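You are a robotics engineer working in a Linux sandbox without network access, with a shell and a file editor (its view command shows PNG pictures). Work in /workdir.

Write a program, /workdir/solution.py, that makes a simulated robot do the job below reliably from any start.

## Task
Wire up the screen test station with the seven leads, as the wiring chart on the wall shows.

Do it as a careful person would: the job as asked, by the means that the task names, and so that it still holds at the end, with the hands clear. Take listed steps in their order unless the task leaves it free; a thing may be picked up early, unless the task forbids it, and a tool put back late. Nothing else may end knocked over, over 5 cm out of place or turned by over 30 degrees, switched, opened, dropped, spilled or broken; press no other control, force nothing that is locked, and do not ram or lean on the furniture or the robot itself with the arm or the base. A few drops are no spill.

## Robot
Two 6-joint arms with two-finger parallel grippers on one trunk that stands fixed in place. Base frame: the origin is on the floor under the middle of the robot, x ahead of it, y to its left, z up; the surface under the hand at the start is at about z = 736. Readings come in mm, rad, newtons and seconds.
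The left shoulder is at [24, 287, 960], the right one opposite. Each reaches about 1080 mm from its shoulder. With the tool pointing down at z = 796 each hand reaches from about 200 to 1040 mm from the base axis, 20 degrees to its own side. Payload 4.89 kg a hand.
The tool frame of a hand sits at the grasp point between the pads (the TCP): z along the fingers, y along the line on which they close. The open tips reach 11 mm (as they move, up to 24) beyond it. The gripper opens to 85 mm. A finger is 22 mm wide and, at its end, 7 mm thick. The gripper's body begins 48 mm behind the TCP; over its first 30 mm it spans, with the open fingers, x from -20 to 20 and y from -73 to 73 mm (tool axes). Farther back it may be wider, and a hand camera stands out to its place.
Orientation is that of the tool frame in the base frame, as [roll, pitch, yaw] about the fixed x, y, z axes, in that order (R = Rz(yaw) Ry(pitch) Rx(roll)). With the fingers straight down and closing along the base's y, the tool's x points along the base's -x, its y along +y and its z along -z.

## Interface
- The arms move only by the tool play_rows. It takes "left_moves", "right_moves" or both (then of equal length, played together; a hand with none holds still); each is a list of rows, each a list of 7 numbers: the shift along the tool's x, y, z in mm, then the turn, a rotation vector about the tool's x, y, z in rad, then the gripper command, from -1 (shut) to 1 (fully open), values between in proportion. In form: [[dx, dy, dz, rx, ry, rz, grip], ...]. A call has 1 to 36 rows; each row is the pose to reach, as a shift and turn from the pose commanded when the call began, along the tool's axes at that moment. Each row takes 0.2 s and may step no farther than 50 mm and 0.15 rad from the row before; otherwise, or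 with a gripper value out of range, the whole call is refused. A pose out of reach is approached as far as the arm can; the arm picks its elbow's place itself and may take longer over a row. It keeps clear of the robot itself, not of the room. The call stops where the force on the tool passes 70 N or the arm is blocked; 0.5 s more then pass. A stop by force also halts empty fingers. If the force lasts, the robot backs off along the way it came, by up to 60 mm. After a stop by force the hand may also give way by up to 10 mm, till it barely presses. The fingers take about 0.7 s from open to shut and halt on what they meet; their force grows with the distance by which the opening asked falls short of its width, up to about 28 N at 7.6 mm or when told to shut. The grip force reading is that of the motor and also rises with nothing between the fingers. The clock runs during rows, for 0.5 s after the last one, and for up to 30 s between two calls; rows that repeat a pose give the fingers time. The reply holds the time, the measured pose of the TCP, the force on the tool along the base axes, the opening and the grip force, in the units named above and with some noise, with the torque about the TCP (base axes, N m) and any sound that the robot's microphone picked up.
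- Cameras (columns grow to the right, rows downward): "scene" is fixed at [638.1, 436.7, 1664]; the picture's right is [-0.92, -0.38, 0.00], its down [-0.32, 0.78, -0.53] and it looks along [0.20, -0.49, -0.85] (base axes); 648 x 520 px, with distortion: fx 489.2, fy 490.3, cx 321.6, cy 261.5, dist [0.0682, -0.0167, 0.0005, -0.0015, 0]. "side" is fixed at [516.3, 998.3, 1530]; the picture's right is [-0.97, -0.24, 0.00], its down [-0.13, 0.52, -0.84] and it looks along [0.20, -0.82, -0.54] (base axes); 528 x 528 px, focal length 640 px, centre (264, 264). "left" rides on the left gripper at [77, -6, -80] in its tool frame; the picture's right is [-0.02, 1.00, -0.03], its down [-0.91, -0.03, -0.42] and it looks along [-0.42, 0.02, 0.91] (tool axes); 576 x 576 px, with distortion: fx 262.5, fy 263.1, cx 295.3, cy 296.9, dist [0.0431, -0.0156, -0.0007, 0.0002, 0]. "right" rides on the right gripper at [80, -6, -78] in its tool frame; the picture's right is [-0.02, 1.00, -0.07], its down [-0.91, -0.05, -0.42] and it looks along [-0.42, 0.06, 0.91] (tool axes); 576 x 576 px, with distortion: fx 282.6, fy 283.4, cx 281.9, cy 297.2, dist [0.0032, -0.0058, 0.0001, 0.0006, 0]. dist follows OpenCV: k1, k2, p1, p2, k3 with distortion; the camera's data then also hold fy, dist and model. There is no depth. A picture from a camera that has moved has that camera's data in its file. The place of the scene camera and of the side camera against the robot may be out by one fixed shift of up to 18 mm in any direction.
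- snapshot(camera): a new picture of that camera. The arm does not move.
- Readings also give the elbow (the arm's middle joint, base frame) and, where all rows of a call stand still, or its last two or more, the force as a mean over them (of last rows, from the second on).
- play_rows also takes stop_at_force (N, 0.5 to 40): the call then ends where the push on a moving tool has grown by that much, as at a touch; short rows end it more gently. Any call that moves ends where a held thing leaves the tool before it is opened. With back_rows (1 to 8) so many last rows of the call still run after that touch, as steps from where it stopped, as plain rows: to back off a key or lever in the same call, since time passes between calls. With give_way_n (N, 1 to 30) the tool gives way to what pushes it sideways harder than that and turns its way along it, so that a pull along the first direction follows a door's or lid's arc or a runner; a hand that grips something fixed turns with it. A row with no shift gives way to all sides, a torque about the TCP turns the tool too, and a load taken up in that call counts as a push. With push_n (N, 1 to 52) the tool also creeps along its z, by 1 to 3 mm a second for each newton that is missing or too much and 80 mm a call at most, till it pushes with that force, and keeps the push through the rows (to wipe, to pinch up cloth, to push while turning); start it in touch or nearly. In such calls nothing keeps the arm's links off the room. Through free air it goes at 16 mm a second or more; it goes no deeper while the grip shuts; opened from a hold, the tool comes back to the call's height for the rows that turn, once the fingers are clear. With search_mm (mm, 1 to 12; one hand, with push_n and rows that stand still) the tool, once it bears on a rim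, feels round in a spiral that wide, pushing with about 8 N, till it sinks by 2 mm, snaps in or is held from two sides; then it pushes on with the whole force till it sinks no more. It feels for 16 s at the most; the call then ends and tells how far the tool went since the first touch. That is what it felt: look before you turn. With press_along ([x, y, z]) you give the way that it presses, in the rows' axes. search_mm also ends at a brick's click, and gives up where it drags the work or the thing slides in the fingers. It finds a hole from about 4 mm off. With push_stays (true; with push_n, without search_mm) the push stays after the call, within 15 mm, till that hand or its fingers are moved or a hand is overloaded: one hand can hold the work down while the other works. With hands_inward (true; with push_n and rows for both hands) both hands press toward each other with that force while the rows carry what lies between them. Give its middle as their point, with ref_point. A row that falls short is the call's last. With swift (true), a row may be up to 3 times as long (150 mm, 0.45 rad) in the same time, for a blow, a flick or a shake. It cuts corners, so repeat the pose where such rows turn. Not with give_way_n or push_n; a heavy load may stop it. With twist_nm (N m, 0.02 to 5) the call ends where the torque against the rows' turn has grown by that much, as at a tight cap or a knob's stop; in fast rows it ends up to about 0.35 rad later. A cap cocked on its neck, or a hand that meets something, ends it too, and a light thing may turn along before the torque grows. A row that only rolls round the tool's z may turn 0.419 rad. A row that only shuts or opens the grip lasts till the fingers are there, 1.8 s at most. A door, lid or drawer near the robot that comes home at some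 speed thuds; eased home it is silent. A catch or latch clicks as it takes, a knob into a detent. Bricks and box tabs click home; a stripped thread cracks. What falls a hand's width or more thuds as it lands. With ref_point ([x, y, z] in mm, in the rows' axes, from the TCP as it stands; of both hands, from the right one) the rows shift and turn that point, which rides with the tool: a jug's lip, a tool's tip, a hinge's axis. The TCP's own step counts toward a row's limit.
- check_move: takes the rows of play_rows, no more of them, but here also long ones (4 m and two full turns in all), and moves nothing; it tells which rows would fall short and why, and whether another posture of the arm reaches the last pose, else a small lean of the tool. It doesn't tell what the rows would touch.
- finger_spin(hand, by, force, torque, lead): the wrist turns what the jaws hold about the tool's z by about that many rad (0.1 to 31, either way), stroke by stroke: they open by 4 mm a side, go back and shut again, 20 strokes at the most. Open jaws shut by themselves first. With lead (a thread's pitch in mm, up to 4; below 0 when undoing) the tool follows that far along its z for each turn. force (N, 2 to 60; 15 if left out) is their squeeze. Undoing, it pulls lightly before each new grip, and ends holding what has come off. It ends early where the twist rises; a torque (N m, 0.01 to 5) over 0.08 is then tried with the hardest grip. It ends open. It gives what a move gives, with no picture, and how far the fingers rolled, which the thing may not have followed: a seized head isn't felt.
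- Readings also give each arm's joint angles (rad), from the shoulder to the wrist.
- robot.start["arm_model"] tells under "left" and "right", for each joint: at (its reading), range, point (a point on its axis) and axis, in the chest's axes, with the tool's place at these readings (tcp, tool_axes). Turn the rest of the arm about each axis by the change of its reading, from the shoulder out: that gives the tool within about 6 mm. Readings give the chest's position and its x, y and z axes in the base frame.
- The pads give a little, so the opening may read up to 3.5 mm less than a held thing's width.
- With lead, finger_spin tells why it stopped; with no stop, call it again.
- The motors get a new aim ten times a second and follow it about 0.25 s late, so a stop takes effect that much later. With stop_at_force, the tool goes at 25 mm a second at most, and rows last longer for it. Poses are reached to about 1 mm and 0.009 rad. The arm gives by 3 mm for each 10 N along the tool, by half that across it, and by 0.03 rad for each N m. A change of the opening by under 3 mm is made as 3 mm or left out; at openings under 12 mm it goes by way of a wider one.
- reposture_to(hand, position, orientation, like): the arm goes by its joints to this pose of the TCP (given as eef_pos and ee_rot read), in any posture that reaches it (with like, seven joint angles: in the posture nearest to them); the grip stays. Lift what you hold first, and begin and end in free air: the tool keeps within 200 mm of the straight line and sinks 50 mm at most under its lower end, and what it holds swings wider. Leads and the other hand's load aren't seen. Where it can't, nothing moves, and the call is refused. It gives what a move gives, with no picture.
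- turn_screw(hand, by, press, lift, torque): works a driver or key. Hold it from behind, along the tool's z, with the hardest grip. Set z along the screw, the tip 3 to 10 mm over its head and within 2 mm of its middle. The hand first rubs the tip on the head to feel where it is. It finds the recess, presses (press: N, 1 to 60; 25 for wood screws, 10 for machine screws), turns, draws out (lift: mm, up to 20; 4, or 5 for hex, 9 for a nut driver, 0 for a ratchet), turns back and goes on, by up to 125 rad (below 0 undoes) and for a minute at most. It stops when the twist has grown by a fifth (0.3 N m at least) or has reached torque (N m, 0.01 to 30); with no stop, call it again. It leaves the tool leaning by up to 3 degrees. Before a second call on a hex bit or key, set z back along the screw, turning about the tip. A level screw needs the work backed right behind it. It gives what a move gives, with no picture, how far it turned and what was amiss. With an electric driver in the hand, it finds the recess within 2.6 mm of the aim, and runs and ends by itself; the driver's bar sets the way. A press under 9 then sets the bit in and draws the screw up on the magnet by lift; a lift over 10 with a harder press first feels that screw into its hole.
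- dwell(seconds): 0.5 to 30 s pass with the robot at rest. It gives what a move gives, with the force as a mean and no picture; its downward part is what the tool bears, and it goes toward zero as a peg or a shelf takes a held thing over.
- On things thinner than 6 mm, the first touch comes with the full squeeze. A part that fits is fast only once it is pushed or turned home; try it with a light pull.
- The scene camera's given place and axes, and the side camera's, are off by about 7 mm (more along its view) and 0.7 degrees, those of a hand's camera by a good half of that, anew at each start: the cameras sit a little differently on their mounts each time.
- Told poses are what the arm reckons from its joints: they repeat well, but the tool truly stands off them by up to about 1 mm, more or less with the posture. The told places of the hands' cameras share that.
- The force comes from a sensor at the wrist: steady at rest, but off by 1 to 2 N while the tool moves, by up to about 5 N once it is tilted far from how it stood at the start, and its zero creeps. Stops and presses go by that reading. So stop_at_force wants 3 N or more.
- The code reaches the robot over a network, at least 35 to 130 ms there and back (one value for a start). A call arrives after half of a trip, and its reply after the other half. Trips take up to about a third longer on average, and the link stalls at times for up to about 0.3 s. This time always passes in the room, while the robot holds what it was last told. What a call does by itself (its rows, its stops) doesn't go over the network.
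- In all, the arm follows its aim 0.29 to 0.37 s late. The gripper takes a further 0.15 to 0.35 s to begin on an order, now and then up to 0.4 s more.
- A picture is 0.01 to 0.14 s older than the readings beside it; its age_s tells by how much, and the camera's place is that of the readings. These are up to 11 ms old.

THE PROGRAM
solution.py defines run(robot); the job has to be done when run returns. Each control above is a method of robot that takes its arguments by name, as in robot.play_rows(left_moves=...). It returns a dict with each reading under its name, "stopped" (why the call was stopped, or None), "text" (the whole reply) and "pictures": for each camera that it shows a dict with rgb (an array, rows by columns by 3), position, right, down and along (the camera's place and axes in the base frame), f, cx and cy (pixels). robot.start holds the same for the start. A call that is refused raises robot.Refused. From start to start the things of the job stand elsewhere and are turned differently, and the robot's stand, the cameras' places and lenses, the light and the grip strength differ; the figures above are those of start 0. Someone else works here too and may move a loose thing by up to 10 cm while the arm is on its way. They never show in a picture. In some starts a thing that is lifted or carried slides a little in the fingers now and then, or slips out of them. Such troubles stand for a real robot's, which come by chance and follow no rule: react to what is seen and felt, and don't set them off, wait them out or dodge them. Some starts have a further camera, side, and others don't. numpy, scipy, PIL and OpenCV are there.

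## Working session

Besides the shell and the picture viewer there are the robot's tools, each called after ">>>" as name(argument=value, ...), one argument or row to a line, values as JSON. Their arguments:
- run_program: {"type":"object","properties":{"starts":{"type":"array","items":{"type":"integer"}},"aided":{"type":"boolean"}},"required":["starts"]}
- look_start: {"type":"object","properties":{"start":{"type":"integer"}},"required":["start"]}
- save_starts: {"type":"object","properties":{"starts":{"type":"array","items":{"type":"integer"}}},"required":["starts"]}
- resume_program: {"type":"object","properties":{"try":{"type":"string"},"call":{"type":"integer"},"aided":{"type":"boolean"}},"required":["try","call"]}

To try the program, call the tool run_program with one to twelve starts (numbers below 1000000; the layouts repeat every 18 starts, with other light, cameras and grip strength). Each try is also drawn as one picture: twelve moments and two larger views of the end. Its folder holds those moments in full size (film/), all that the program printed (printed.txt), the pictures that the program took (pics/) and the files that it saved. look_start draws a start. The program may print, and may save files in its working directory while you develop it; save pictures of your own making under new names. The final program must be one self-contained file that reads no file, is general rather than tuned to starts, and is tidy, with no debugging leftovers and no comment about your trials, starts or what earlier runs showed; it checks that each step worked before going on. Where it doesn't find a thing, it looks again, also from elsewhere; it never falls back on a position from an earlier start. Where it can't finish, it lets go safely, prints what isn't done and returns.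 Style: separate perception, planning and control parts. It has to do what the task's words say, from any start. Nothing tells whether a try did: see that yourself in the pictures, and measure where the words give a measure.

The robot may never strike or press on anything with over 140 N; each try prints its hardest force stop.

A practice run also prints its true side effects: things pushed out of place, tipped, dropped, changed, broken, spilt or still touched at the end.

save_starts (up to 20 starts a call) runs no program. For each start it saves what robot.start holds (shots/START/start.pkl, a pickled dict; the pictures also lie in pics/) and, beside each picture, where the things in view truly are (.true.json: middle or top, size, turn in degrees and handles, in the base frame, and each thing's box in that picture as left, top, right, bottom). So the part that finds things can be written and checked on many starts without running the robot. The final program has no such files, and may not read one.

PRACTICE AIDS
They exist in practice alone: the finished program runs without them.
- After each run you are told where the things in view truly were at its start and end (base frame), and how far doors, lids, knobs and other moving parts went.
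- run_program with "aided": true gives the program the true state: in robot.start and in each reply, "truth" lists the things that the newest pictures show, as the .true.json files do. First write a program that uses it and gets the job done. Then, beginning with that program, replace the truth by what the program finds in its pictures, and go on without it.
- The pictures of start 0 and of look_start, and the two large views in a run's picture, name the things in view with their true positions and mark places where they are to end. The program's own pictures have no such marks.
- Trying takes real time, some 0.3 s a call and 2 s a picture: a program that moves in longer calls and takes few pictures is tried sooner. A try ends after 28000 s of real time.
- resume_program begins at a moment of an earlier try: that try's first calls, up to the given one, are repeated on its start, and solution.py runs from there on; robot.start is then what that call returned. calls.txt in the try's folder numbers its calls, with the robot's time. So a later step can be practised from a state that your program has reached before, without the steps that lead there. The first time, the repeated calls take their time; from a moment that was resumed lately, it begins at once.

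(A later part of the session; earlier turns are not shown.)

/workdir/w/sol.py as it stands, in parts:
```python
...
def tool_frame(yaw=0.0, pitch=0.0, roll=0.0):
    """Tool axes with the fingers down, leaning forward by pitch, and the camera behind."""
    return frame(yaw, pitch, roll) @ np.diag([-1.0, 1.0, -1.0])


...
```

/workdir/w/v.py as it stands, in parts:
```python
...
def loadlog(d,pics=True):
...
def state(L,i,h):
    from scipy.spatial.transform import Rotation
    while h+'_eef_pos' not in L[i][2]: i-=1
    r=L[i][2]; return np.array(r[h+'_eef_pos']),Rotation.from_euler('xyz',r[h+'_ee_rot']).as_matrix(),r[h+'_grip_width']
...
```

View /workdir/w/o.png

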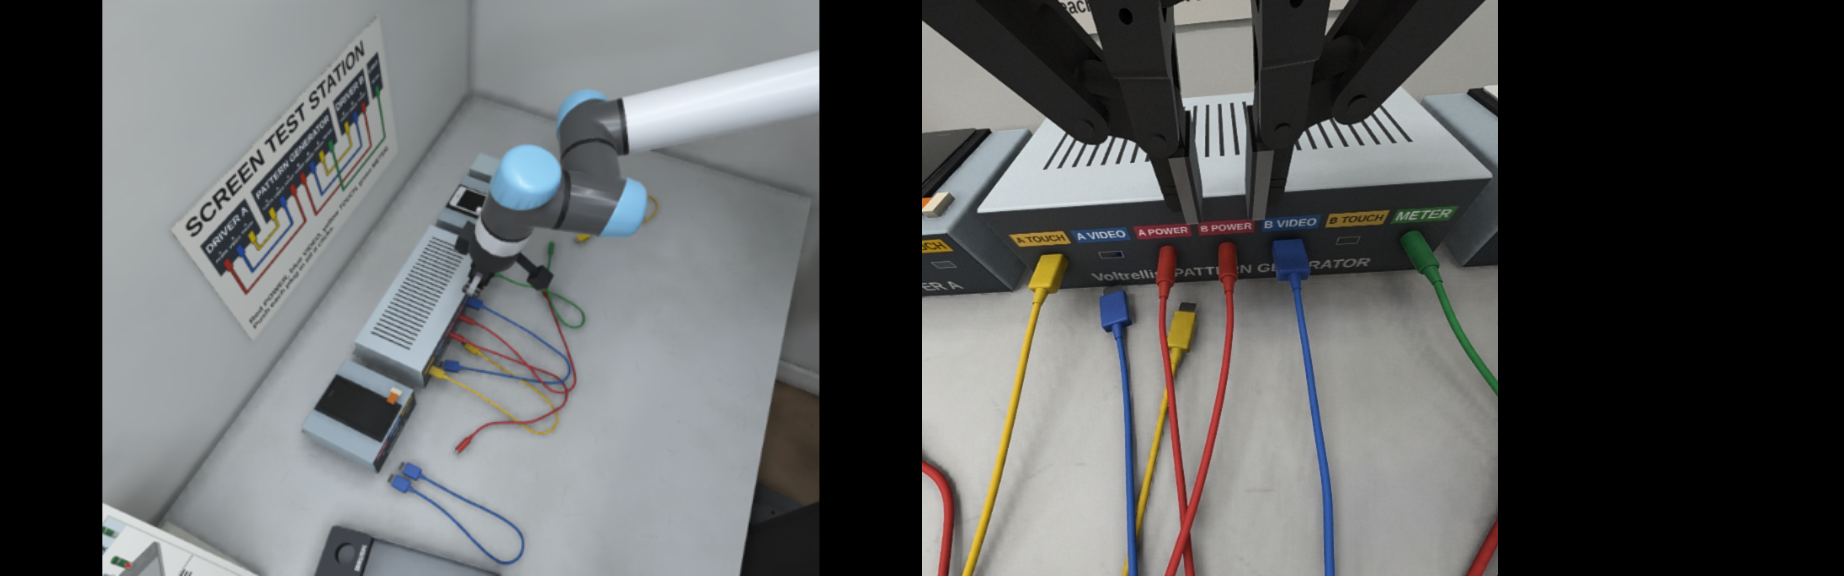

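```bash
cd /workdir; python3 -c "
import sys,glob; sys.path.insert(0,'w')
from v import *
from sol import *
L=loadlog('runs/007_start0',False)
for a,b in ((74,89),(139,150)):
  for i in range(a,b):
    if L[i][0]!='play_rows': continue
    p,R,w=state(L,i,'right'); print(i,p,Rotation.from_matrix(R@tool_frame(-4,12).T).as_rotvec(degrees=True),L[i][2]['right_contact_force'],L[i][2]['right_wrist_torque'],w)
"
```

```text
74 [796.4 -64.2 795.5] [-0.1  0.2 -0.2] [-0.1, 0.2, 1.3] [-0.04, 0.05, 0.01] 19.2
76 [797.3 -64.  795.5] [-0.1  0.2 -0.2] [-0.1, 0.0, 0.6] [0.0, 0.01, 0.05] 19.2
77 [799.  -64.5 795.7] [-0.1  0.2 -0.2] [-0.1, 0.4, 0.9] [-0.06, 0.01, 0.02] 19.2
78 [800.  -64.1 796.3] [-0.1  0.3 -0.1] [-2.9, 0.8, 1.7] [-0.01, 0.09, 0.04] 19.2
79 [800.1 -64.2 796.4] [-0.1  0.5 -0.1] [-7.1, -0.9, 2.1] [-0.01, 0.16, 0.01] 19.2
80 [800.2 -64.2 796.5] [-0.2  0.7 -0.3] [-10.2, -1.7, 2.4] [-0.09, 0.23, -0.02] 19.2
81 [802.  -65.  796.6] [-0.3  0.7 -0.3] [-10.6, -2.2, 2.4] [-0.05, 0.16, -0.04] 19.2
82 [803.2 -65.1 796.6] [-0.3  0.7 -0.4] [-13.7, -3.0, 4.1] [-0.11, 0.22, -0.1] 19.2
83 [804.  -65.3 796.5] [-0.2  0.7  0. ] [-15.6, -3.0, 4.4] [-0.08, 0.29, -0.08] 19.2
84 [804.2 -65.3 796.6] [-0.2  1.  -0.1] [-20.1, -3.3, 4.4] [-0.15, 0.4, -0.1] 19.2
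85 [807.  -65.6 796.3] [-0.2  0.7 -0. ] [-14.1, -3.7, 4.2] [-0.16, 0.2, -0.11] 19.2
87 [808.2 -65.8 796.2] [-0.2  0.2 -0. ] [-3.1, -2.7, 0.7] [-0.11, 0.07, -0.06] 19.2
88 [808.3 -65.8 796.2] [-0.2  0.2 -0. ] [-0.1, 0.2, 1.1] [-0.05, 0.01, 0.02] 27.1
139 [806.5  55.8 798. ] [0.  0.2 0.1] [0.3, -0.3, 0.7] [0.03, 0.07, 0.02] 19.2
140 [806.8  55.8 798.2] [-0.   0.3  0.1] [-2.5, 0.4, 1.1] [0.01, 0.13, 0.03] 19.2
141 [806.9  55.8 798.3] [-0.1  0.5  0.1] [-6.9, -1.4, 1.5] [0.03, 0.15, 0.01] 19.2
142 [807.   55.8 798.4] [-0.   0.7  0.2] [-10.0, -1.0, 2.2] [0.0, 0.26, 0.03] 19.2
143 [806.9  55.9 798.6] [-0.1  1.1  0.1] [-16.4, -1.9, 2.9] [-0.02, 0.39, 0.02] 19.2
144 [807.   56.  798.7] [-0.2  1.2  0.1] [-19.9, -3.8, 2.7] [0.0, 0.43, -0.01] 19.2
145 [807.1  56.  798.8] [-0.2  1.4  0.1] [-23.3, -3.7, 3.4] [0.01, 0.55, 0.01] 19.2
146 [807.2  56.1 798.8] [-0.1  1.7  0.2] [-30.5, -4.5, 6.7] [-0.04, 0.56, -0.02] 19.2
148 [806.9  56.  798.4] [-0.   0.9  0.2] [-14.5, -1.0, 4.2] [0.02, 0.32, 0.03] 19.2
149 [806.9  56.  798.4] [-0.   0.9  0.3] [0.2, -0.4, 0.8] [0.03, 0.04, 0.01] 27.1
```

```bash
cd /workdir; ls; ls src w runs; wc src/*; cat src/00_head.py src/10_geometry.py
```

```text
pics
runs
shots
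solution.py
src
start0
w
runs:
002_start0
003_start0
004_start1
004_start18
004_start2
004_start3
004_start4
004_start5
004_start6
004_start7
004_start8
005_start0
005_start3
005_start7
005_start8
006_start0
007_start0

src:
00_head.py
10_geometry.py
20_panels.py
30_leads.py
50_control.py

w:
base.py
build.py
m.py
o.png
o2.png
rec.py
scene0.png
scene1.png
scene2.png
sol.py
t1.py
t2.py
t3.py
t4.py
t5.py
t6.py
v.py
x1.py
x2.py
x3.py
   28   165  1161 src/00_head.py
  117   698  5535 src/10_geometry.py
  161  1002  8180 src/20_panels.py
  139   815  6814 src/30_leads.py
   80   337  3417 src/50_control.py
  525  3017 25107 total
"""Wire up the screen test station: seven leads, fourteen plugs, each pushed in till it clicks.

Parts: geometry, perception (panels, leads), planning, control, and the job itself.
Lengths are in mm, angles in degrees unless named otherwise, points in the base frame.
"""
import itertools
from dataclasses import dataclass, field, replace

import cv2
import numpy as np
from scipy import ndimage, optimize, sparse
from scipy.sparse import csgraph
from scipy.spatial.transform import Rotation

HANDS = ("left", "right")
UP = np.array([0.0, 0.0, 1.0])

# Hue and saturation of each lead colour once the table is balanced to white.
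COLOURS = {"red": (2, 0.68), "yellow": (46, 0.76), "green": (134, 0.56), "blue": (222, 0.67)}

# The wiring chart: each device's sockets from left to right. Equal entries share a lead.
CHART = {
    "driver A": (("red", "A"), ("blue", "A"), ("yellow", "A")),
    "pattern generator": (("yellow", "A"), ("blue", "A"), ("red", "A"), ("red", "B"),
                          ("blue", "B"), ("yellow", "B"), ("green", "meter")),
    "driver B": (("yellow", "B"), ("blue", "B"), ("red", "B")),
    "light meter": (("green", "meter"),),
}


# --------------------------------------------------------------------------------------
# Geometry
# --------------------------------------------------------------------------------------

def frame(yaw=0.0, pitch=0.0, roll=0.0):
    """Axes whose x heads along yaw and rises by pitch, rolled about that x."""
    return Rotation.from_euler("ZYX", [yaw, -pitch, roll], degrees=True).as_matrix()


def tool_frame(yaw=0.0, pitch=0.0, roll=0.0):
    """Tool axes with the fingers down, leaning forward by pitch, and the camera behind."""
    return frame(yaw, pitch, roll) @ np.diag([-1.0, 1.0, -1.0])


def wrap(angle):
    return (angle + 180.0) % 360.0 - 180.0


def ramp(value, low, high):
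    return np.clip((value - low) / (high - low), 0.0, 1.0)


def lattice(origin, row_axis, rows, column_axis, columns):
    """A plane of points, rows by columns."""
    return (np.asarray(origin, float) + np.multiply.outer(rows, row_axis)[:, None]
            + np.multiply.outer(columns, column_axis)[None])


def span(half, cell=1.0):
    """Evenly spaced offsets from -half to half."""
    return np.arange(-round(half / cell), round(half / cell) + 1) * cell


def hull_distance(corners, points):
    """How far 2D points lie outside the convex hull of the corners; negative inside."""
    hull = corners[cv2.convexHull(corners.astype(np.float32), returnPoints=False).ravel()]
    edges = np.roll(hull, -1, axis=0) - hull
    normals = edges[:, ::-1] * [1, -1] / np.maximum(np.linalg.norm(edges, axis=1, keepdims=True), 1e-9)
    return (points @ normals.T - np.sum(normals * hull, axis=1)).max(axis=-1)


def fingertip_reach(opening):
    """How far the fingertips stand beyond the TCP."""
    return 24.5 - 13.5 * (opening / 85.0) ** 2.6


def gripper_parts(position, axes, opening):
    """Corner points of convex shapes that cover the pads, the fingers' links and the body."""
    end, gap = fingertip_reach(opening), opening / 2
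    pad = [(11.3, gap, end), (11.3, gap + 8, end), (11.3, gap, end - 38), (14, gap + 22, end - 38)]
    links = [(14, gap + 3, end - 34), (16, gap + 45, end - 34), (20, gap + 1, end - 45),
             (20, 5, -75), (20, 80, -75), (20, 80, -45)]
    body = [(20, -1, -52), (20, 40, -52), (38, -1, -100), (38, 40, -100)]
    return [position + np.array([(edge * x, side * y, z) for x, y, z in part for edge in (-1, 1)]) @ axes.T
            for part in (pad, links, body) for side in (-1, 1)]


class View:
    """A hand camera's picture, balanced to a white table, with its lens and pose.

    mount is the camera's correction (shift, then rotation vector, in its own axes). All
    views of one camera share that array, so calibrating it corrects them all. gripper lists
    the corner points of the convex parts that hide some of the picture.
    """

    def __init__(self, picture, mount, gripper=()):
        self.mount = mount
        self.told_position = np.array(picture["position"], float)
        self.told_axes = np.column_stack([picture[key] for key in ("right", "down", "along")])
        self.focal = np.array([picture["f"], picture.get("fy", picture["f"])], float)
        self.centre = np.array([picture["cx"], picture["cy"]], float) - 0.5
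        self.distortion = np.array(picture.get("dist", np.zeros(5)), float)
        rgb = np.asarray(picture["rgb"], np.float32)
        some = rgb[::4, ::4].reshape(-1, 3)
        high, low = some.max(axis=1), some.min(axis=1)
        grey = (high >= np.percentile(high, 55)) & (high - low < 0.3 * high)
        self.rgb = rgb / np.maximum(np.median(some[grey] if grey.any() else some, axis=0), 1.0)
        self.hue, saturation, self.value = cv2.split(cv2.cvtColor(self.rgb, cv2.COLOR_RGB2HSV))
        self.chroma = saturation * self.value
        purity = self.chroma / (self.value + 0.02)
        self.masks = {colour: self.has_hue(colour) * ramp(purity / pure, 0.25, 0.8)
                      for colour, (_, pure) in COLOURS.items()}
        self.coloured = np.minimum(sum(self.masks.values()), 1.0)
        self.clear = np.ones_like(self.value)
        for corners in gripper:
            cv2.fillConvexPoly(self.clear, cv2.convexHull(np.rint(self.project(corners)).astype(np.int32)), 0.0)

    @property
    def position(self):
        return self.told_position + self.told_axes @ self.mount[:3]

    @property
    def axes(self):
        return self.told_axes @ cv2.Rodrigues(np.radians(self.mount[3:]))[0]

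    def has_hue(self, colour):
        width = 22.0 if colour in ("red", "yellow") else 38.0
        return ramp(np.abs(wrap(self.hue - COLOURS[colour][0])), width + 4, width - 4)

    def project(self, points):
        """Pixels (column, row) of points; far outside the picture for those not in front."""
        local = (np.asarray(points, float) - self.position) @ self.axes
        depth = np.maximum(local[..., 2], 1e-3)
        x, y = np.clip(local[..., 0] / depth, -3, 3), np.clip(local[..., 1] / depth, -3, 3)
        k1, k2, p1, p2, k3 = self.distortion
        r = np.minimum(x * x + y * y, 2.6)
        scale = 1 + r * (k1 + r * (k2 + r * k3))
        bent = np.stack([x * scale + 2 * p1 * x * y + p2 * (r + 2 * x * x),
                         y * scale + 2 * p2 * x * y + p1 * (r + 2 * y * y)], axis=-1)
        return bent * self.focal + self.centre

    def sample(self, image, points):
        """The image's values at a plane of points; zero outside the picture."""
        pixels = self.project(points).astype(np.float32)
        return cv2.remap(np.asarray(image, np.float32), pixels, None, cv2.INTER_LINEAR)
```

```bash
cd /workdir; cat src/20_panels.py
```

```text
# --------------------------------------------------------------------------------------
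# Perception: the devices' front panels
# --------------------------------------------------------------------------------------

SOCKET_PITCH = 40.0
LABEL_SIZE = (35.2, 11.0)
LABEL_RISE = 18.0


@dataclass(eq=False)
class Panel:
    """A device's front: the middle of its row of sockets, the heading into it, its scale."""
    name: str
    middle: np.ndarray
    yaw: float
    scale: float = 1.0

    def point(self, index, left=0.0, up=0.0):
        """A place on the panel, given from a socket."""
        across = ((len(CHART[self.name]) - 1) / 2 - index) * SOCKET_PITCH + left
        return self.middle + self.scale * (across * frame(self.yaw)[:, 1] + up * UP)


def label_volume(views, xs, ys, zs):
    """For each colour, the log of how much each place looks like a label on a dark panel."""
    total = np.zeros((len(zs), len(xs), len(ys), len(COLOURS) + 1), np.float32)
    below = int(round(LABEL_SIZE[1] / (zs[1] - zs[0])))
    for view in views:
        tinted = ramp(view.chroma, 0.09, 0.2)
        layers = [view.has_hue(colour) * tinted for colour in COLOURS]
        image = np.dstack(layers + [np.ones_like(tinted), ramp(view.value, 0.7, 0.5) * (1 - tinted)])
        seen = np.array([view.sample(image, lattice(z * UP, [1, 0, 0], xs, [0, 1, 0], ys)) for z in zs])
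        seen[below:, ..., :-2] *= seen[:-below, ..., -1:]
        total[below:] += seen[below:, ..., :-1]
    mean = total[..., :-1] / np.maximum(total[..., -1:], 2.0)
    mean = ndimage.uniform_filter(mean ** 2, (3, 1, int(LABEL_SIZE[0] / (ys[1] - ys[0])) | 1, 1))
    return dict(zip(COLOURS, np.moveaxis(np.log(mean + 0.01), -1, 0)))


def find_panels(views, names):
    """Rough panels by name, from the chart's label colours; None if one is not seen."""
    step = 4.0
    xs, ys, zs = np.arange(660, 1040, step), np.arange(-620, 560, step), np.arange(745, 860, 3.0)
    volume = label_volume(views, xs, ys, zs)

    def best(name, yaws, allowed):
        found = (0.0, None)
        for yaw in yaws:
            blank = Panel(name, np.zeros(3), yaw)
            score = allowed * np.exp(np.mean([
                np.roll(volume[colour], -np.rint(blank.point(index)[:2] / step).astype(int), (1, 2))
                for index, (colour, _) in enumerate(CHART[name])], axis=0))
            k, i, j = np.unravel_index(score.argmax(), score.shape)
            if score.max() > max(found[0], 0.08):
                found = (score.max(), Panel(name, np.array([xs[i], ys[j], zs[k] - LABEL_RISE]), yaw))
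        print(name, round(float(found[0]), 2), found[1])  #D
        return found[1]

    def beside(panel, index, side):
        offset = (lattice(np.zeros(3), [1, 0, 0], xs, [0, 1, 0], ys) - panel.point(index)) @ frame(panel.yaw)
        return (np.abs(offset[..., 0]) < 60) & (np.abs(side * offset[..., 1] - 150) < 100)

    panels = {"pattern generator": best("pattern generator", np.arange(-16, 17, 2.0), True)}
    for name, neighbour, side in (("driver A", "pattern generator", 1),
                                  ("driver B", "pattern generator", -1), ("light meter", "driver B", -1)):
        known = panels.get(neighbour)
        if name in names and known is not None:
            end = 0 if side > 0 else len(CHART[neighbour]) - 1
            panels[name] = best(name, [known.yaw], beside(known, end, side))
    return {name: panels[name] for name in names} if all(panels.get(name) for name in names) else None


SOCKET_RIMS = {"red": (7.0, 7.0), "yellow": (13.6, 6.2), "green": (5.0, 5.0), "blue": (15.6, 6.2)}


def panel_patch(view, image, panel, index, up, half_size, cell):
    """The image as seen squarely on a panel, around a place above a socket."""
    lefts, ups = (span(half, cell) for half in half_size)
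    return view.sample(image, lattice(panel.point(index, 0, up), UP * panel.scale, ups,
                                      frame(panel.yaw)[:, 1] * panel.scale, lefts))


def mark_template(colour, mark, cell):
    """What a socket's label or its bright rim looks like."""
    width, height = LABEL_SIZE if mark == "label" else SOCKET_RIMS[colour]
    left, up = np.meshgrid(span(width / 2 + 2.6, cell), span(height / 2 + 2.6, cell))
    if width == height:
        outside = np.hypot(left, up) - width / 2
    else:
        outside = np.maximum(np.abs(left) - width / 2, np.abs(up) - height / 2)
    shape = ramp(outside, 0.8, -0.8) if mark == "label" else np.exp(-0.5 * (outside / 0.6) ** 2)
    return shape.astype(np.float32)


def locate_mark(view, panel, index, mark, reach):
    """The pixel of a label's or socket's middle, sought within reach of its place, or None."""
    colour = CHART[panel.name][index][0]
    cell, up, least = (0.5, LABEL_RISE, 0.6) if mark == "label" else (0.2, 0.0, 0.45)
    template = mark_template(colour, mark, cell)
    half_size = np.array(template.shape[::-1]) // 2 * cell + reach
    image = view.value
    if mark == "label":
        image = view.has_hue(colour) * ramp(view.chroma, 0.06, 0.2)
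    scores = cv2.matchTemplate(panel_patch(view, image, panel, index, up, half_size, cell),
                               template, cv2.TM_CCOEFF_NORMED)
    row, column = np.unravel_index(scores.argmax(), scores.shape)
    if scores.max() < least or not (0 < row < len(scores) - 1 and 0 < column < scores.shape[1] - 1):
        return None

    def peak(line, at):
        before, top, after = line[at - 1:at + 2]
        return (at - (len(line) - 1) / 2 + (before - after) / min(2 * (before - 2 * top + after), -1e-9)) * cell

    left, up = peak(scores[row], column), up + peak(scores[:, column], row)
    ends = view.project([panel.point(index, left + side * (half_size[0] - reach), up) for side in (-1, 1)])
    if ends.min() < 0 or ends.max() > len(view.value) - 1:
        return None
    return view.project(panel.point(index, left, up))


def calibrate(views, panels):
    """Refine the panels and the camera's mount together; returns each socket's sightings."""
    panels = list(panels.values())
    mount = views[0].mount

    def adopt(values):
        mount[:] = values[:6]
        for panel, own in zip(panels, values[7:].reshape(-1, 4)):
            panel.middle, panel.yaw, panel.scale = own[:3].copy(), own[3], values[6]

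    def errors(values, sightings):
        adopt(values)
        yaws = values[10::4]
        parts = [0.3 * mount / [4, 4, 6, 0.5, 0.5, 0.5], 0.3 * np.diff(yaws)]
        for view, marks in sightings:
            points = [panel.point(index, 0, up) for panel, index, up, _ in marks]
            parts.append((view.project(points) - [pixel for *_, pixel in marks]).ravel())
        return np.concatenate(parts)

    for mark, reach in (("label", 20.0), ("label", 8.0), ("socket", 3.0), ("socket", 1.6)):
        sightings = []
        for view in views:
            marks = []
            for panel in panels:
                for index in range(len(CHART[panel.name])):
                    sight = panel.point(index) - view.position
                    squareness = sight @ frame(panel.yaw)[:, 0] / (sight @ sight)
                    if squareness * view.focal[0] > (0.35 if mark == "label" else 0.5):
                        pixel = locate_mark(view, panel, index, mark, reach)
                        if pixel is not None:
                            marks.append((panel, index, LABEL_RISE * (mark == "label"), pixel))
            sightings += [(view, marks)] if marks else []
        values = np.concatenate([mount, [panels[0].scale], *([*panel.middle, panel.yaw] for panel in panels)])
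        fit = optimize.least_squares(errors, values, args=(sightings,), loss="soft_l1", x_scale="jac",
                                     f_scale=1.0 if mark == "label" else 0.3, max_nfev=40)
        adopt(fit.x)
    print("calib", len(fit.fun) // 2, "rms", np.sqrt(np.mean(fit.fun ** 2)).round(2), np.median(np.abs(fit.fun)).round(2), mount, round(panels[0].scale, 3), [(p.middle, round(p.yaw, 2)) for p in panels])  #D
    return [sum((seen, place) == (panel, index) for _, marks in sightings for seen, place, *_ in marks)
            for panel in panels for index in range(len(CHART[panel.name]))]
```

```bash
cd /workdir; cat src/30_leads.py src/50_control.py
```

```text
# --------------------------------------------------------------------------------------
# Perception: plugs and cords
# --------------------------------------------------------------------------------------

BODY_LENGTH = 27.0
RELIEF_LENGTH = 10.0
CORD_RADIUS = 2.1
# Width and height of each plug's body, and the length of its metal tip.
PLUG_SIZES = {"red": (11.5, 11.5, 9.0), "yellow": (15.3, 9.6, 8.5),
              "green": (11.0, 11.0, 13.0), "blue": (19.3, 10.6, 8.5)}


@dataclass(eq=False)
class Plug:
    """A plug's pose: the middle of its body, and axes whose x points to its tip."""
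    colour: str
    centre: np.ndarray
    axes: np.ndarray
    scale: float = 1.0
    quality: float = 0.0

    @property
    def size(self):
        return self.scale * np.array(PLUG_SIZES[self.colour])

    @property
    def is_round(self):
        return self.size[0] == self.size[1]

    @property
    def angles(self):
        """Yaw, pitch and roll, as frame() takes them."""
        return Rotation.from_matrix(self.axes).as_euler("ZYX", degrees=True) * [1, -1, 1]

    def along(self, distance):
        return self.centre + self.scale * distance * self.axes[:, 0]

    @property
    def tip(self):
        return self.along(BODY_LENGTH / 2 + PLUG_SIZES[self.colour][2])

    @property
    def tail(self):
        return self.along(-BODY_LENGTH / 2 - RELIEF_LENGTH)

    def solids(self):
        """The corner points of the body and of the strain relief, both convex."""
        turns = np.radians(np.arange(11.25, 360, 22.5))
        circle = np.column_stack([np.zeros_like(turns), np.cos(turns), np.sin(turns)])
        width, height, _ = PLUG_SIZES[self.colour]
        radius, end = (width / 2 if self.is_round else 1.5), BODY_LENGTH / 2
        flats = np.sign(circle) * [0, width / 2 - radius, height / 2 - radius]
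        bevel = 0.4 if self.is_round else 0.9
        body = [flats + circle * (radius - inset) + [side * (end - bevel + inset), 0, 0]
                for side in (-1, 1) for inset in (0, bevel)]
        relief = [circle * 3.8 - [end - 1, 0, 0], circle * 2.5 - [end + RELIEF_LENGTH, 0, 0]]
        return [self.centre + self.scale * np.vstack(rings) @ self.axes.T for rings in (body, relief)]

    def outline_distance(self, view, pixels):
        return np.minimum(*(hull_distance(view.project(solid), pixels) for solid in self.solids()))

    def carried(self, origin, axes):
        """This plug, given in the frame (origin, axes), as seen from outside that frame."""
        return replace(self, centre=origin + axes @ self.centre, axes=axes @ self.axes)


def fit_plug(guess, views, slack, blurs=(4.0, 2.0, 0.0)):
    """Match a plug's outline to its colour in the views.

    slack tells how far the guess may be out: along and about its own axes, and in scale.
    """
    slack = np.array(slack, float)

    def moved(change):
        change = change * slack
        turn = Rotation.from_rotvec(change[3:6] * [not guess.is_round, 1, 1], degrees=True).as_matrix()
        return replace(guess, centre=guess.centre + guess.axes @ change[:3], axes=guess.axes @ turn,
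                       scale=guess.scale + change[6])

    def rim_pixels(plug, view, blur):
        corners = view.project(np.vstack(plug.solids()))
        low = np.clip(corners.min(axis=0) - 12, 0, view.value.shape[::-1]).astype(int)
        high = np.clip(corners.max(axis=0) + 12, 0, view.value.shape[::-1]).astype(int)
        pixels = np.mgrid[low[0]:high[0], low[1]:high[1]].reshape(2, -1).T
        pixels = pixels[np.abs(plug.outline_distance(view, pixels)) < 2.5 + 2 * blur][::1 + int(blur)]
        at = pixels[:, 1], pixels[:, 0]
        own = view.masks[plug.colour]
        hidden = cv2.dilate(view.coloured - own, np.ones((3, 3)))[at]
        seen = cv2.GaussianBlur(own, (0, 0), blur / 2) if blur else own
        return view, pixels, seen[at], ramp(hidden, 0.6, 0.2) * ramp(view.value[at], 0.03, 0.15) * view.clear[at]

    def mismatch(plug, rims, blur):
        return np.concatenate([
            weight * (ramp(plug.outline_distance(view, pixels), 1.1 + blur, -1.1 - blur) - seen)
            for view, pixels, seen, weight in rims])

    change = np.zeros(7)
    for blur in blurs:
        rims = [rim_pixels(moved(change), view, blur) for view in views]
        change = optimize.least_squares(lambda trial: np.append(mismatch(moved(trial), rims, blur), trial),
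                                        change, method="lm", ftol=1e-4, x_scale=1.0, max_nfev=120).x
    plug = moved(change)
    rims = [rim_pixels(plug, view, 0.0) for view in views]
    wrong = np.sum(np.abs(mismatch(plug, rims, 0.0)) > 0.5)
    return replace(plug, quality=1.0 - 2.0 * (wrong + 1) / (sum(rim[3].sum() for rim in rims) + 2))


def plug_templates(colour, yaw):
    """Where, seen from above, a plug's colour must be and where it must not be; 1 mm cells."""
    along, across, _ = np.moveaxis(lattice(np.zeros(3), [1, 0, 0], span(32), [0, 1, 0], span(32)) @ frame(yaw), -1, 0)
    across, half, end = np.abs(across), PLUG_SIZES[colour][0] / 2, BODY_LENGTH / 2
    regions = ((np.abs(along) < end - 0.5) & (across < half - 0.3),
               (np.abs(along + end + 8) < 7) & (across < 2.2),
               (np.abs(along - end - 6) < 3.5) & (across < half),
               (np.abs(along + end + 7) < 4) & (across > 4.8) & (across < max(half, 7.5)),
               (np.abs(along) < end) & (np.abs(across - half - 3) < 1.5))
    body, tail, front, shoulders, sides = (region / np.float32(region.sum()) for region in regions)
    return 0.8 * body + 0.2 * tail, 0.5 * front + 0.2 * shoulders + 0.3 * sides


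def detect_plugs(own, others, points, colour):
    """Plug candidates in a top view (1 mm cells at points) of one colour and of the others."""
    thick = cv2.distanceTransform((own > 0.5).astype(np.uint8), cv2.DIST_L2, 5) > 3.7
    patches, _ = ndimage.label(cv2.dilate(thick.astype(np.uint8), np.ones((15, 15))))
    yaws = np.arange(-180, 180, 7.5)
    templates = [plug_templates(colour, yaw) for yaw in yaws]
    maybe, own = np.pad(np.minimum(own + 0.6 * others, 1), 32), np.pad(own, 32)
    found = []
    for rows, columns in ndimage.find_objects(patches):
        window = np.s_[rows.start:rows.stop + 64, columns.start:columns.stop + 64]
        scores = np.array([cv2.matchTemplate(maybe[window], inside, cv2.TM_CCORR)
                           - cv2.matchTemplate(own[window], outside, cv2.TM_CCORR) for inside, outside in templates])
        best = scores.max(axis=0)
        for row, column in np.argwhere((best > 0.5) & (best == ndimage.maximum_filter(best, 9))):
            found.append(Plug(colour, points[rows.start + row, columns.start + column].copy(),
                              frame(yaws[scores[:, row, column].argmax()]), quality=float(best[row, column])))
    return found


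# --------------------------------------------------------------------------------------
# Control
# --------------------------------------------------------------------------------------

class Arm:
    """One arm with its gripper and camera. readings is shared by both arms."""

    def __init__(self, robot, hand, readings):
        self.robot, self.hand, self.readings = robot, hand, readings
        self.side = 1.0 if hand == "left" else -1.0
        self.opening = 85.0
        self.mount = np.zeros(6)
        self.sounds = []
        self.eye = self.axes.T @ (self.look().position - self.position)

    @property
    def position(self):
        return np.array(self.readings[self.hand + "_eef_pos"], float)

    @property
    def axes(self):
        return Rotation.from_euler("xyz", self.readings[self.hand + "_ee_rot"]).as_matrix()

    @property
    def force(self):
        return np.array(self.readings[self.hand + "_contact_force"], float)

    @property
    def width(self):
        return float(self.readings[self.hand + "_grip_width"])

    def look(self):
        picture = self.robot.snapshot(camera=self.hand)["pictures"][self.hand]
        return View(picture, self.mount, gripper_parts(self.position, self.axes, self.width))

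    def play(self, steps, **options):
        """Play (shift, turn) steps in the tool's axes; returns why they stopped, or None."""
        grip = float(np.clip(self.opening / 42.5 - 1.0, -1.0, 1.0))
        rows = [[*map(float, shift), *map(float, turn), grip] for shift, turn in steps]
        reply = self.robot.play_rows(**{self.hand + "_moves": rows}, **options)
        self.readings.update(reply)
        self.sounds += [line for line in reply["text"].splitlines() if line.startswith("heard")]
        return reply["stopped"]

    def follow(self, poses, stride=40.0, rest=1, **options):
        """Go through (position, axes) poses in straight lines, then rest for some rows."""
        origin, axes = self.position, self.axes
        path, here, turned = [], origin, axes
        for there, target in poses:
            turn = Rotation.from_matrix(turned.T @ target).as_rotvec()
            count = int(max(np.linalg.norm(there - here) / stride, np.linalg.norm(turn) / 0.12)) + 1
            path += [(here + share * (there - here), turned @ Rotation.from_rotvec(share * turn).as_matrix())
                     for share in np.arange(1, count + 1) / count]
            here, turned = there, target
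        path += path[-1:] * rest
        for first in range(0, len(path), 36):
            part = path[first:first + 36]
            stopped = self.play([(axes.T @ (place - origin), Rotation.from_matrix(axes.T @ turned).as_rotvec())
                                 for place, turned in part], **options)
            if stopped:
                return stopped
            origin, axes = part[-1]
        return None

    def move(self, position, axes, **options):
        return self.follow([(np.asarray(position, float), axes)], **options)

    def shift(self, offset, **options):
        return self.move(self.position + offset, self.axes, **options)

    def grip(self, opening):
        self.opening = opening
        return self.play([(np.zeros(3), np.zeros(3))] * 2)

    def look_from(self, eye, axes):
        """A picture with the camera at eye and the tool in these axes."""
        self.move(eye - axes @ self.eye, axes)
        return self.look()
```

```bash
cd /workdir; cat w/x1.py w/x3.py w/rec.py w/build.py w/v.py
```

```text
PANELS_OF = {"left": ("driver A", "pattern generator"), "right": ("pattern generator", "driver B", "light meter")}
def run(robot):
    readings = dict(robot.start)
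    arms = [Arm(robot, h, readings) for h in HANDS]
    for arm in arms:
        arm.opening = 10
        arm.move([560, arm.side*430, 1020], tool_frame())
    for arm in arms:
        views = [arm.look_from(np.array([620, arm.side*y, 990.]), tool_frame(0, 25)) for y in (330, 180, 30)]
        P = list(find_panels(views, PANELS_OF[arm.hand]).values())
        if arm.hand == 'left': outer, inner = P[0].point(0), P[1].point(4)
        else: outer, inner = P[-1].point(0), P[0].point(2)
        for share, yaw, pitch, roll in ((.85,0,35,0),(.7,-40,35,0),(.6,-30,20,30),(.5,0,10,0),(.5,0,42,0),(.4,30,20,-30),(.4,45,35,0),(.3,15,30,25),(.3,-15,30,-25),(.1,0,35,0)):
            target = outer + share*(inner-outer) + 10*UP
            axes = tool_frame(arm.side*yaw, pitch, arm.side*roll)
            eye = target - 195*axes @ [-0.44, 0, 0.9]
            arm.look_from(eye, axes)
            print(arm.position, arm.position + axes@arm.eye - eye, arm.readings['stopped'])
        arm.move([560, arm.side*430, 1020], tool_frame())

def run(robot):
    readings = dict(robot.start)
    L, R = [Arm(robot, h, readings) for h in HANDS]
    L.mount[:]=[-0.1,2.4,1.1,0,.1,.2]; R.mount[:]=[4.5,-3.4,2.4,-.2,-.3,.3]
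    print(robot.check_move(left_moves=[[-700,0,0,0,0,0,1]])['text'])
    gl=Panel('pattern generator',np.array([831.8,-27,776]),-3.9,.991); gr=Panel('pattern generator',np.array([831.2,-27.3,775.5]),-4,.991)
    for arm,col,(x,y,yaw),panel,idx,off in ((L,'red',(755,101,-31),gl,2,(0,0)),(L,'yellow',(786,45,-23),gl,0,(0,0)),(R,'blue',(718,-64,-15),gr,4,(0,0)),(R,'green',(732,-259,-44),gr,6,(0,0)),(R,'blue',(776,-26,-13),gr,1,(1.5,0)),(R,'red',(702,-127,9),gr,3,(0,1.5))):
        if col=='blue' and idx==4: L.move([560,430,1020],tool_frame())
        plug=Plug(col,np.array([x,y,741.5]),frame(yaw)); w=plug.size[0]
        arm.opening=w+7
        axes=tool_frame(yaw,12); d=axes[:,2]
        V=[arm.look_from(plug.centre-190*d,tool_frame(yaw,0)), arm.look_from(plug.centre-190*d+70*axes[:,1],tool_frame(yaw,0))]
        plug=fit_plug(plug,V,[3,3,3,10,5,10,.02]); print(col,plug.centre,plug.angles,round(plug.scale,3),round(plug.quality,2))
        axes=tool_frame(plug.angles[0],12)
        tipc=plug.along(-3); tipc[2]=736.3+1+11*np.sin(np.radians(12))
        p=tipc-axes[:,2]*fingertip_reach(w)
        arm.move(p-axes[:,2]*35,axes); V.append(arm.look())
        plug=fit_plug(plug,V,[3,3,3,10,5,10,.02]); print(col,plug.centre,plug.angles,round(plug.scale,3),round(plug.quality,2))
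        print(arm.move(p,axes,stride=5,stop_at_force=4), arm.position-p, arm.force)
        arm.grip(0); print('width',arm.width,arm.force)
        held=plug.carried(-arm.axes.T@arm.position,arm.axes.T); print('held',held.centre)
        def inhand():
            g=held.carried(arm.position,arm.axes); f=fit_plug(g,[arm.look()],[3,1,3,2,6,2,.001],(2.,0.))
            print('inhand',g.axes.T@(f.centre-g.centre),g.axes.T@(f.tip-g.tip),f.angles-g.angles,round(f.quality,2))
        inhand()
        arm.shift(60*UP,stride=20)
        F=frame(panel.yaw); axes=tool_frame(panel.yaw,12); s=panel.point(idx,*off)
        tip=held.tip*[1,0,1]
        q=s-F[:,0]*4-axes@tip
        arm.follow([(q+20*UP-10*F[:,0],axes),(q,axes)],stride=20); arm.move(q,axes); inhand()
        arm.sounds=[]
        for k in range(17):
            arm.shift(F[:,0]*1.5,rest=2)
            f=F.T@arm.force
            print('   ',F.T@(arm.position+arm.axes@tip-s),f,arm.sounds)
            if f[0]<-25 or (arm.sounds and f[0]<-8): break
        inhand()
        arm.shift(-F[:,0]*(.15*-f[0]+.6),rest=2); print('pull',F.T@(arm.position+arm.axes@tip-s),F.T@arm.force)
        arm.grip(w+8); arm.shift(-60*axes[:,2],stride=20); arm.look(); arm.shift(60*UP)


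class _Rec:
    def __init__(s, robot):
        s._r = robot; s.start = robot.start; s.Refused = robot.Refused; s.n = 0
        s.f = open('log.pkl', 'wb'); s._save('start', {}, robot.start); s.t = 0.
    def _save(s, name, kw, r):
        import pickle
        r = dict(r); r['pictures'] = {c: dict(p, rgb=cv2.imencode('.png', np.asarray(p['rgb']), [cv2.IMWRITE_PNG_COMPRESSION, 1])[1]) for c, p in r.get('pictures', {}).items() if name != 'start'}
        pickle.dump((name, kw, r), s.f); s.f.flush()
    def __getattr__(s, name):
        def call(**kw):
            r = getattr(s._r, name)(**kw); s.n += 1; s._save(name, kw, r); s.t = r.get('time', s.t); return r
        return call
_run = run
def run(robot):
    import builtins, time
    t0 = time.time()
    rec = _Rec(robot); out = open('debug.txt', 'w')
    def pr(*a):
        builtins.print(f'[{rec.n} {rec.t:.0f}s]', *a, file=out, flush=True)
        if str(a[0]).startswith(('!', 'Not done', 'All ')): builtins.print(f'[{rec.n}]', *a)
    globals()['print'] = pr
    np.set_printoptions(precision=1, suppress=True, linewidth=200, legacy='1.25')
    _run(rec)
    builtins.print('real', round(time.time() - t0), 'cpu', round(time.process_time()))
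import glob,sys,re
src=''.join(open(f).read() for f in sorted(glob.glob('/workdir/src/*.py')))
mode=sys.argv[1] if len(sys.argv)>1 else 'lib'
if mode=='final':
    src=''.join(l for l in src.splitlines(True) if not l.rstrip().endswith('#D'))
    open('/workdir/solution.py','w').write(src)
else:
    open('/workdir/w/sol.py','w').write(src)
    if mode=='dev':
        open('/workdir/solution.py','w').write(src+''.join(open(f).read() for f in sys.argv[2:])+open('/workdir/w/rec.py').read())
import pickle, numpy as np, cv2, json, sys
from PIL import Image
def load(f): return pickle.load(open(f,'rb'))
def grid(ims, cols, out, names=None):
    h=max(i.shape[0] for i in ims); w=max(i.shape[1] for i in ims)
    rows=(len(ims)+cols-1)//cols
    G=np.zeros((rows*h,cols*w,3),np.uint8)
    for k,i in enumerate(ims):
        if i.ndim==2: i=np.dstack([i]*3)
        i=np.ascontiguousarray(np.clip(i,0,255).astype(np.uint8))
        if names: cv2.putText(i,str(names[k]),(3,14),0,0.45,(255,0,255),1)
        G[k//cols*h:k//cols*h+i.shape[0],k%cols*w:k%cols*w+i.shape[1]]=i
    Image.fromarray(G).save(out)
def proj(c,P):
    P=np.asarray(P,float); d=P-np.asarray(c['position'])
    z=d@np.asarray(c['along']); x=d@np.asarray(c['right'])/z; y=d@np.asarray(c['down'])/z
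    k1,k2,p1,p2,k3=c.get('dist',np.zeros(5)); r=x*x+y*y; s=1+k1*r+k2*r*r+k3*r**3
    xd=x*s+2*p1*x*y+p2*(r+2*x*x); yd=y*s+p1*(r+2*y*y)+2*p2*x*y
    return np.stack([c['f']*xd+c['cx']-.5,c.get('fy',c['f'])*yd+c['cy']-.5],-1)
def ortho(c,o,u,v,nu,nv):
    U,V=np.meshgrid(np.arange(nu),np.arange(nv))
    q=proj(c,np.asarray(o)+U[...,None]*np.asarray(u)+V[...,None]*np.asarray(v)).astype(np.float32)
    return cv2.remap(c['rgb'],q[...,0],q[...,1],cv2.INTER_CUBIC)
def ray(c,uv):
    K=np.array([[c['f'],0,c['cx']-.5],[0,c.get('fy',c['f']),c['cy']-.5],[0,0,1]])
    q=cv2.undistortPoints(np.asarray(uv,float).reshape(-1,1,2),K,np.asarray(c.get('dist',np.zeros(5)),float)).reshape(-1,2)
    d=q[:,:1]*c['right']+q[:,1:]*c['down']+c['along']
    return (d/np.linalg.norm(d,axis=1,keepdims=True)).squeeze()
def tri(obs):
    A=np.zeros((3,3));b=np.zeros(3)
    for c,uv in obs:
        d=ray(c,uv);M=np.eye(3)-np.outer(d,d);A+=M;b+=M@c['position']
    P=np.linalg.solve(A,b)
    return P,[(proj(c,P)-uv).round(1) for c,uv in obs]
def loadlog(d,pics=True):
    out=[]
    with open(d+'/log.pkl','rb') as f:
        while True:
            try: n,kw,r=pickle.load(f)
            except (EOFError,pickle.UnpicklingError): break
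            if pics:
                for p in r.get('pictures',{}).values(): p['rgb']=cv2.imdecode(p['rgb'],1)
            out.append((n,kw,r))
    return out
def pic(L,i):
    p=dict(list(L[i][2]['pictures'].values())[0])
    if p['rgb'].ndim!=3: p['rgb']=cv2.imdecode(p['rgb'],1)
    return p
np.set_printoptions(precision=1, suppress=True, linewidth=200, legacy='1.25')
def state(L,i,h):
    from scipy.spatial.transform import Rotation
    while h+'_eef_pos' not in L[i][2]: i-=1
    r=L[i][2]; return np.array(r[h+'_eef_pos']),Rotation.from_euler('xyz',r[h+'_ee_rot']).as_matrix(),r[h+'_grip_width']
def mkview(L,i,M):
    import sol
    h=L[i][1]['camera']; return sol.View(pic(L,i),M[h],sol.gripper_parts(*state(L,i,h)))
def crop(view,img,centre,half=60,k=3,plugs=()):
    c=view.project(centre); A=np.array([[-k,0,k*(half+c[0])],[0,-k,k*(half+c[1])]])
    if img.ndim==2: img=np.dstack([img]*3)
    o=np.clip(cv2.warpAffine(img.astype(np.float32),A,(int(2*half*k),)*2,flags=cv2.INTER_CUBIC),0,255).astype(np.uint8)
    for p,col in zip(plugs,((255,255,255),(0,255,255),(255,0,255))):
        for s in p.solids():
            q=view.project(s)@A[:,:2].T+A[:,2]; cv2.polylines(o,[cv2.convexHull(np.rint(q).astype(np.int32))],True,col,1)
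    return o
```

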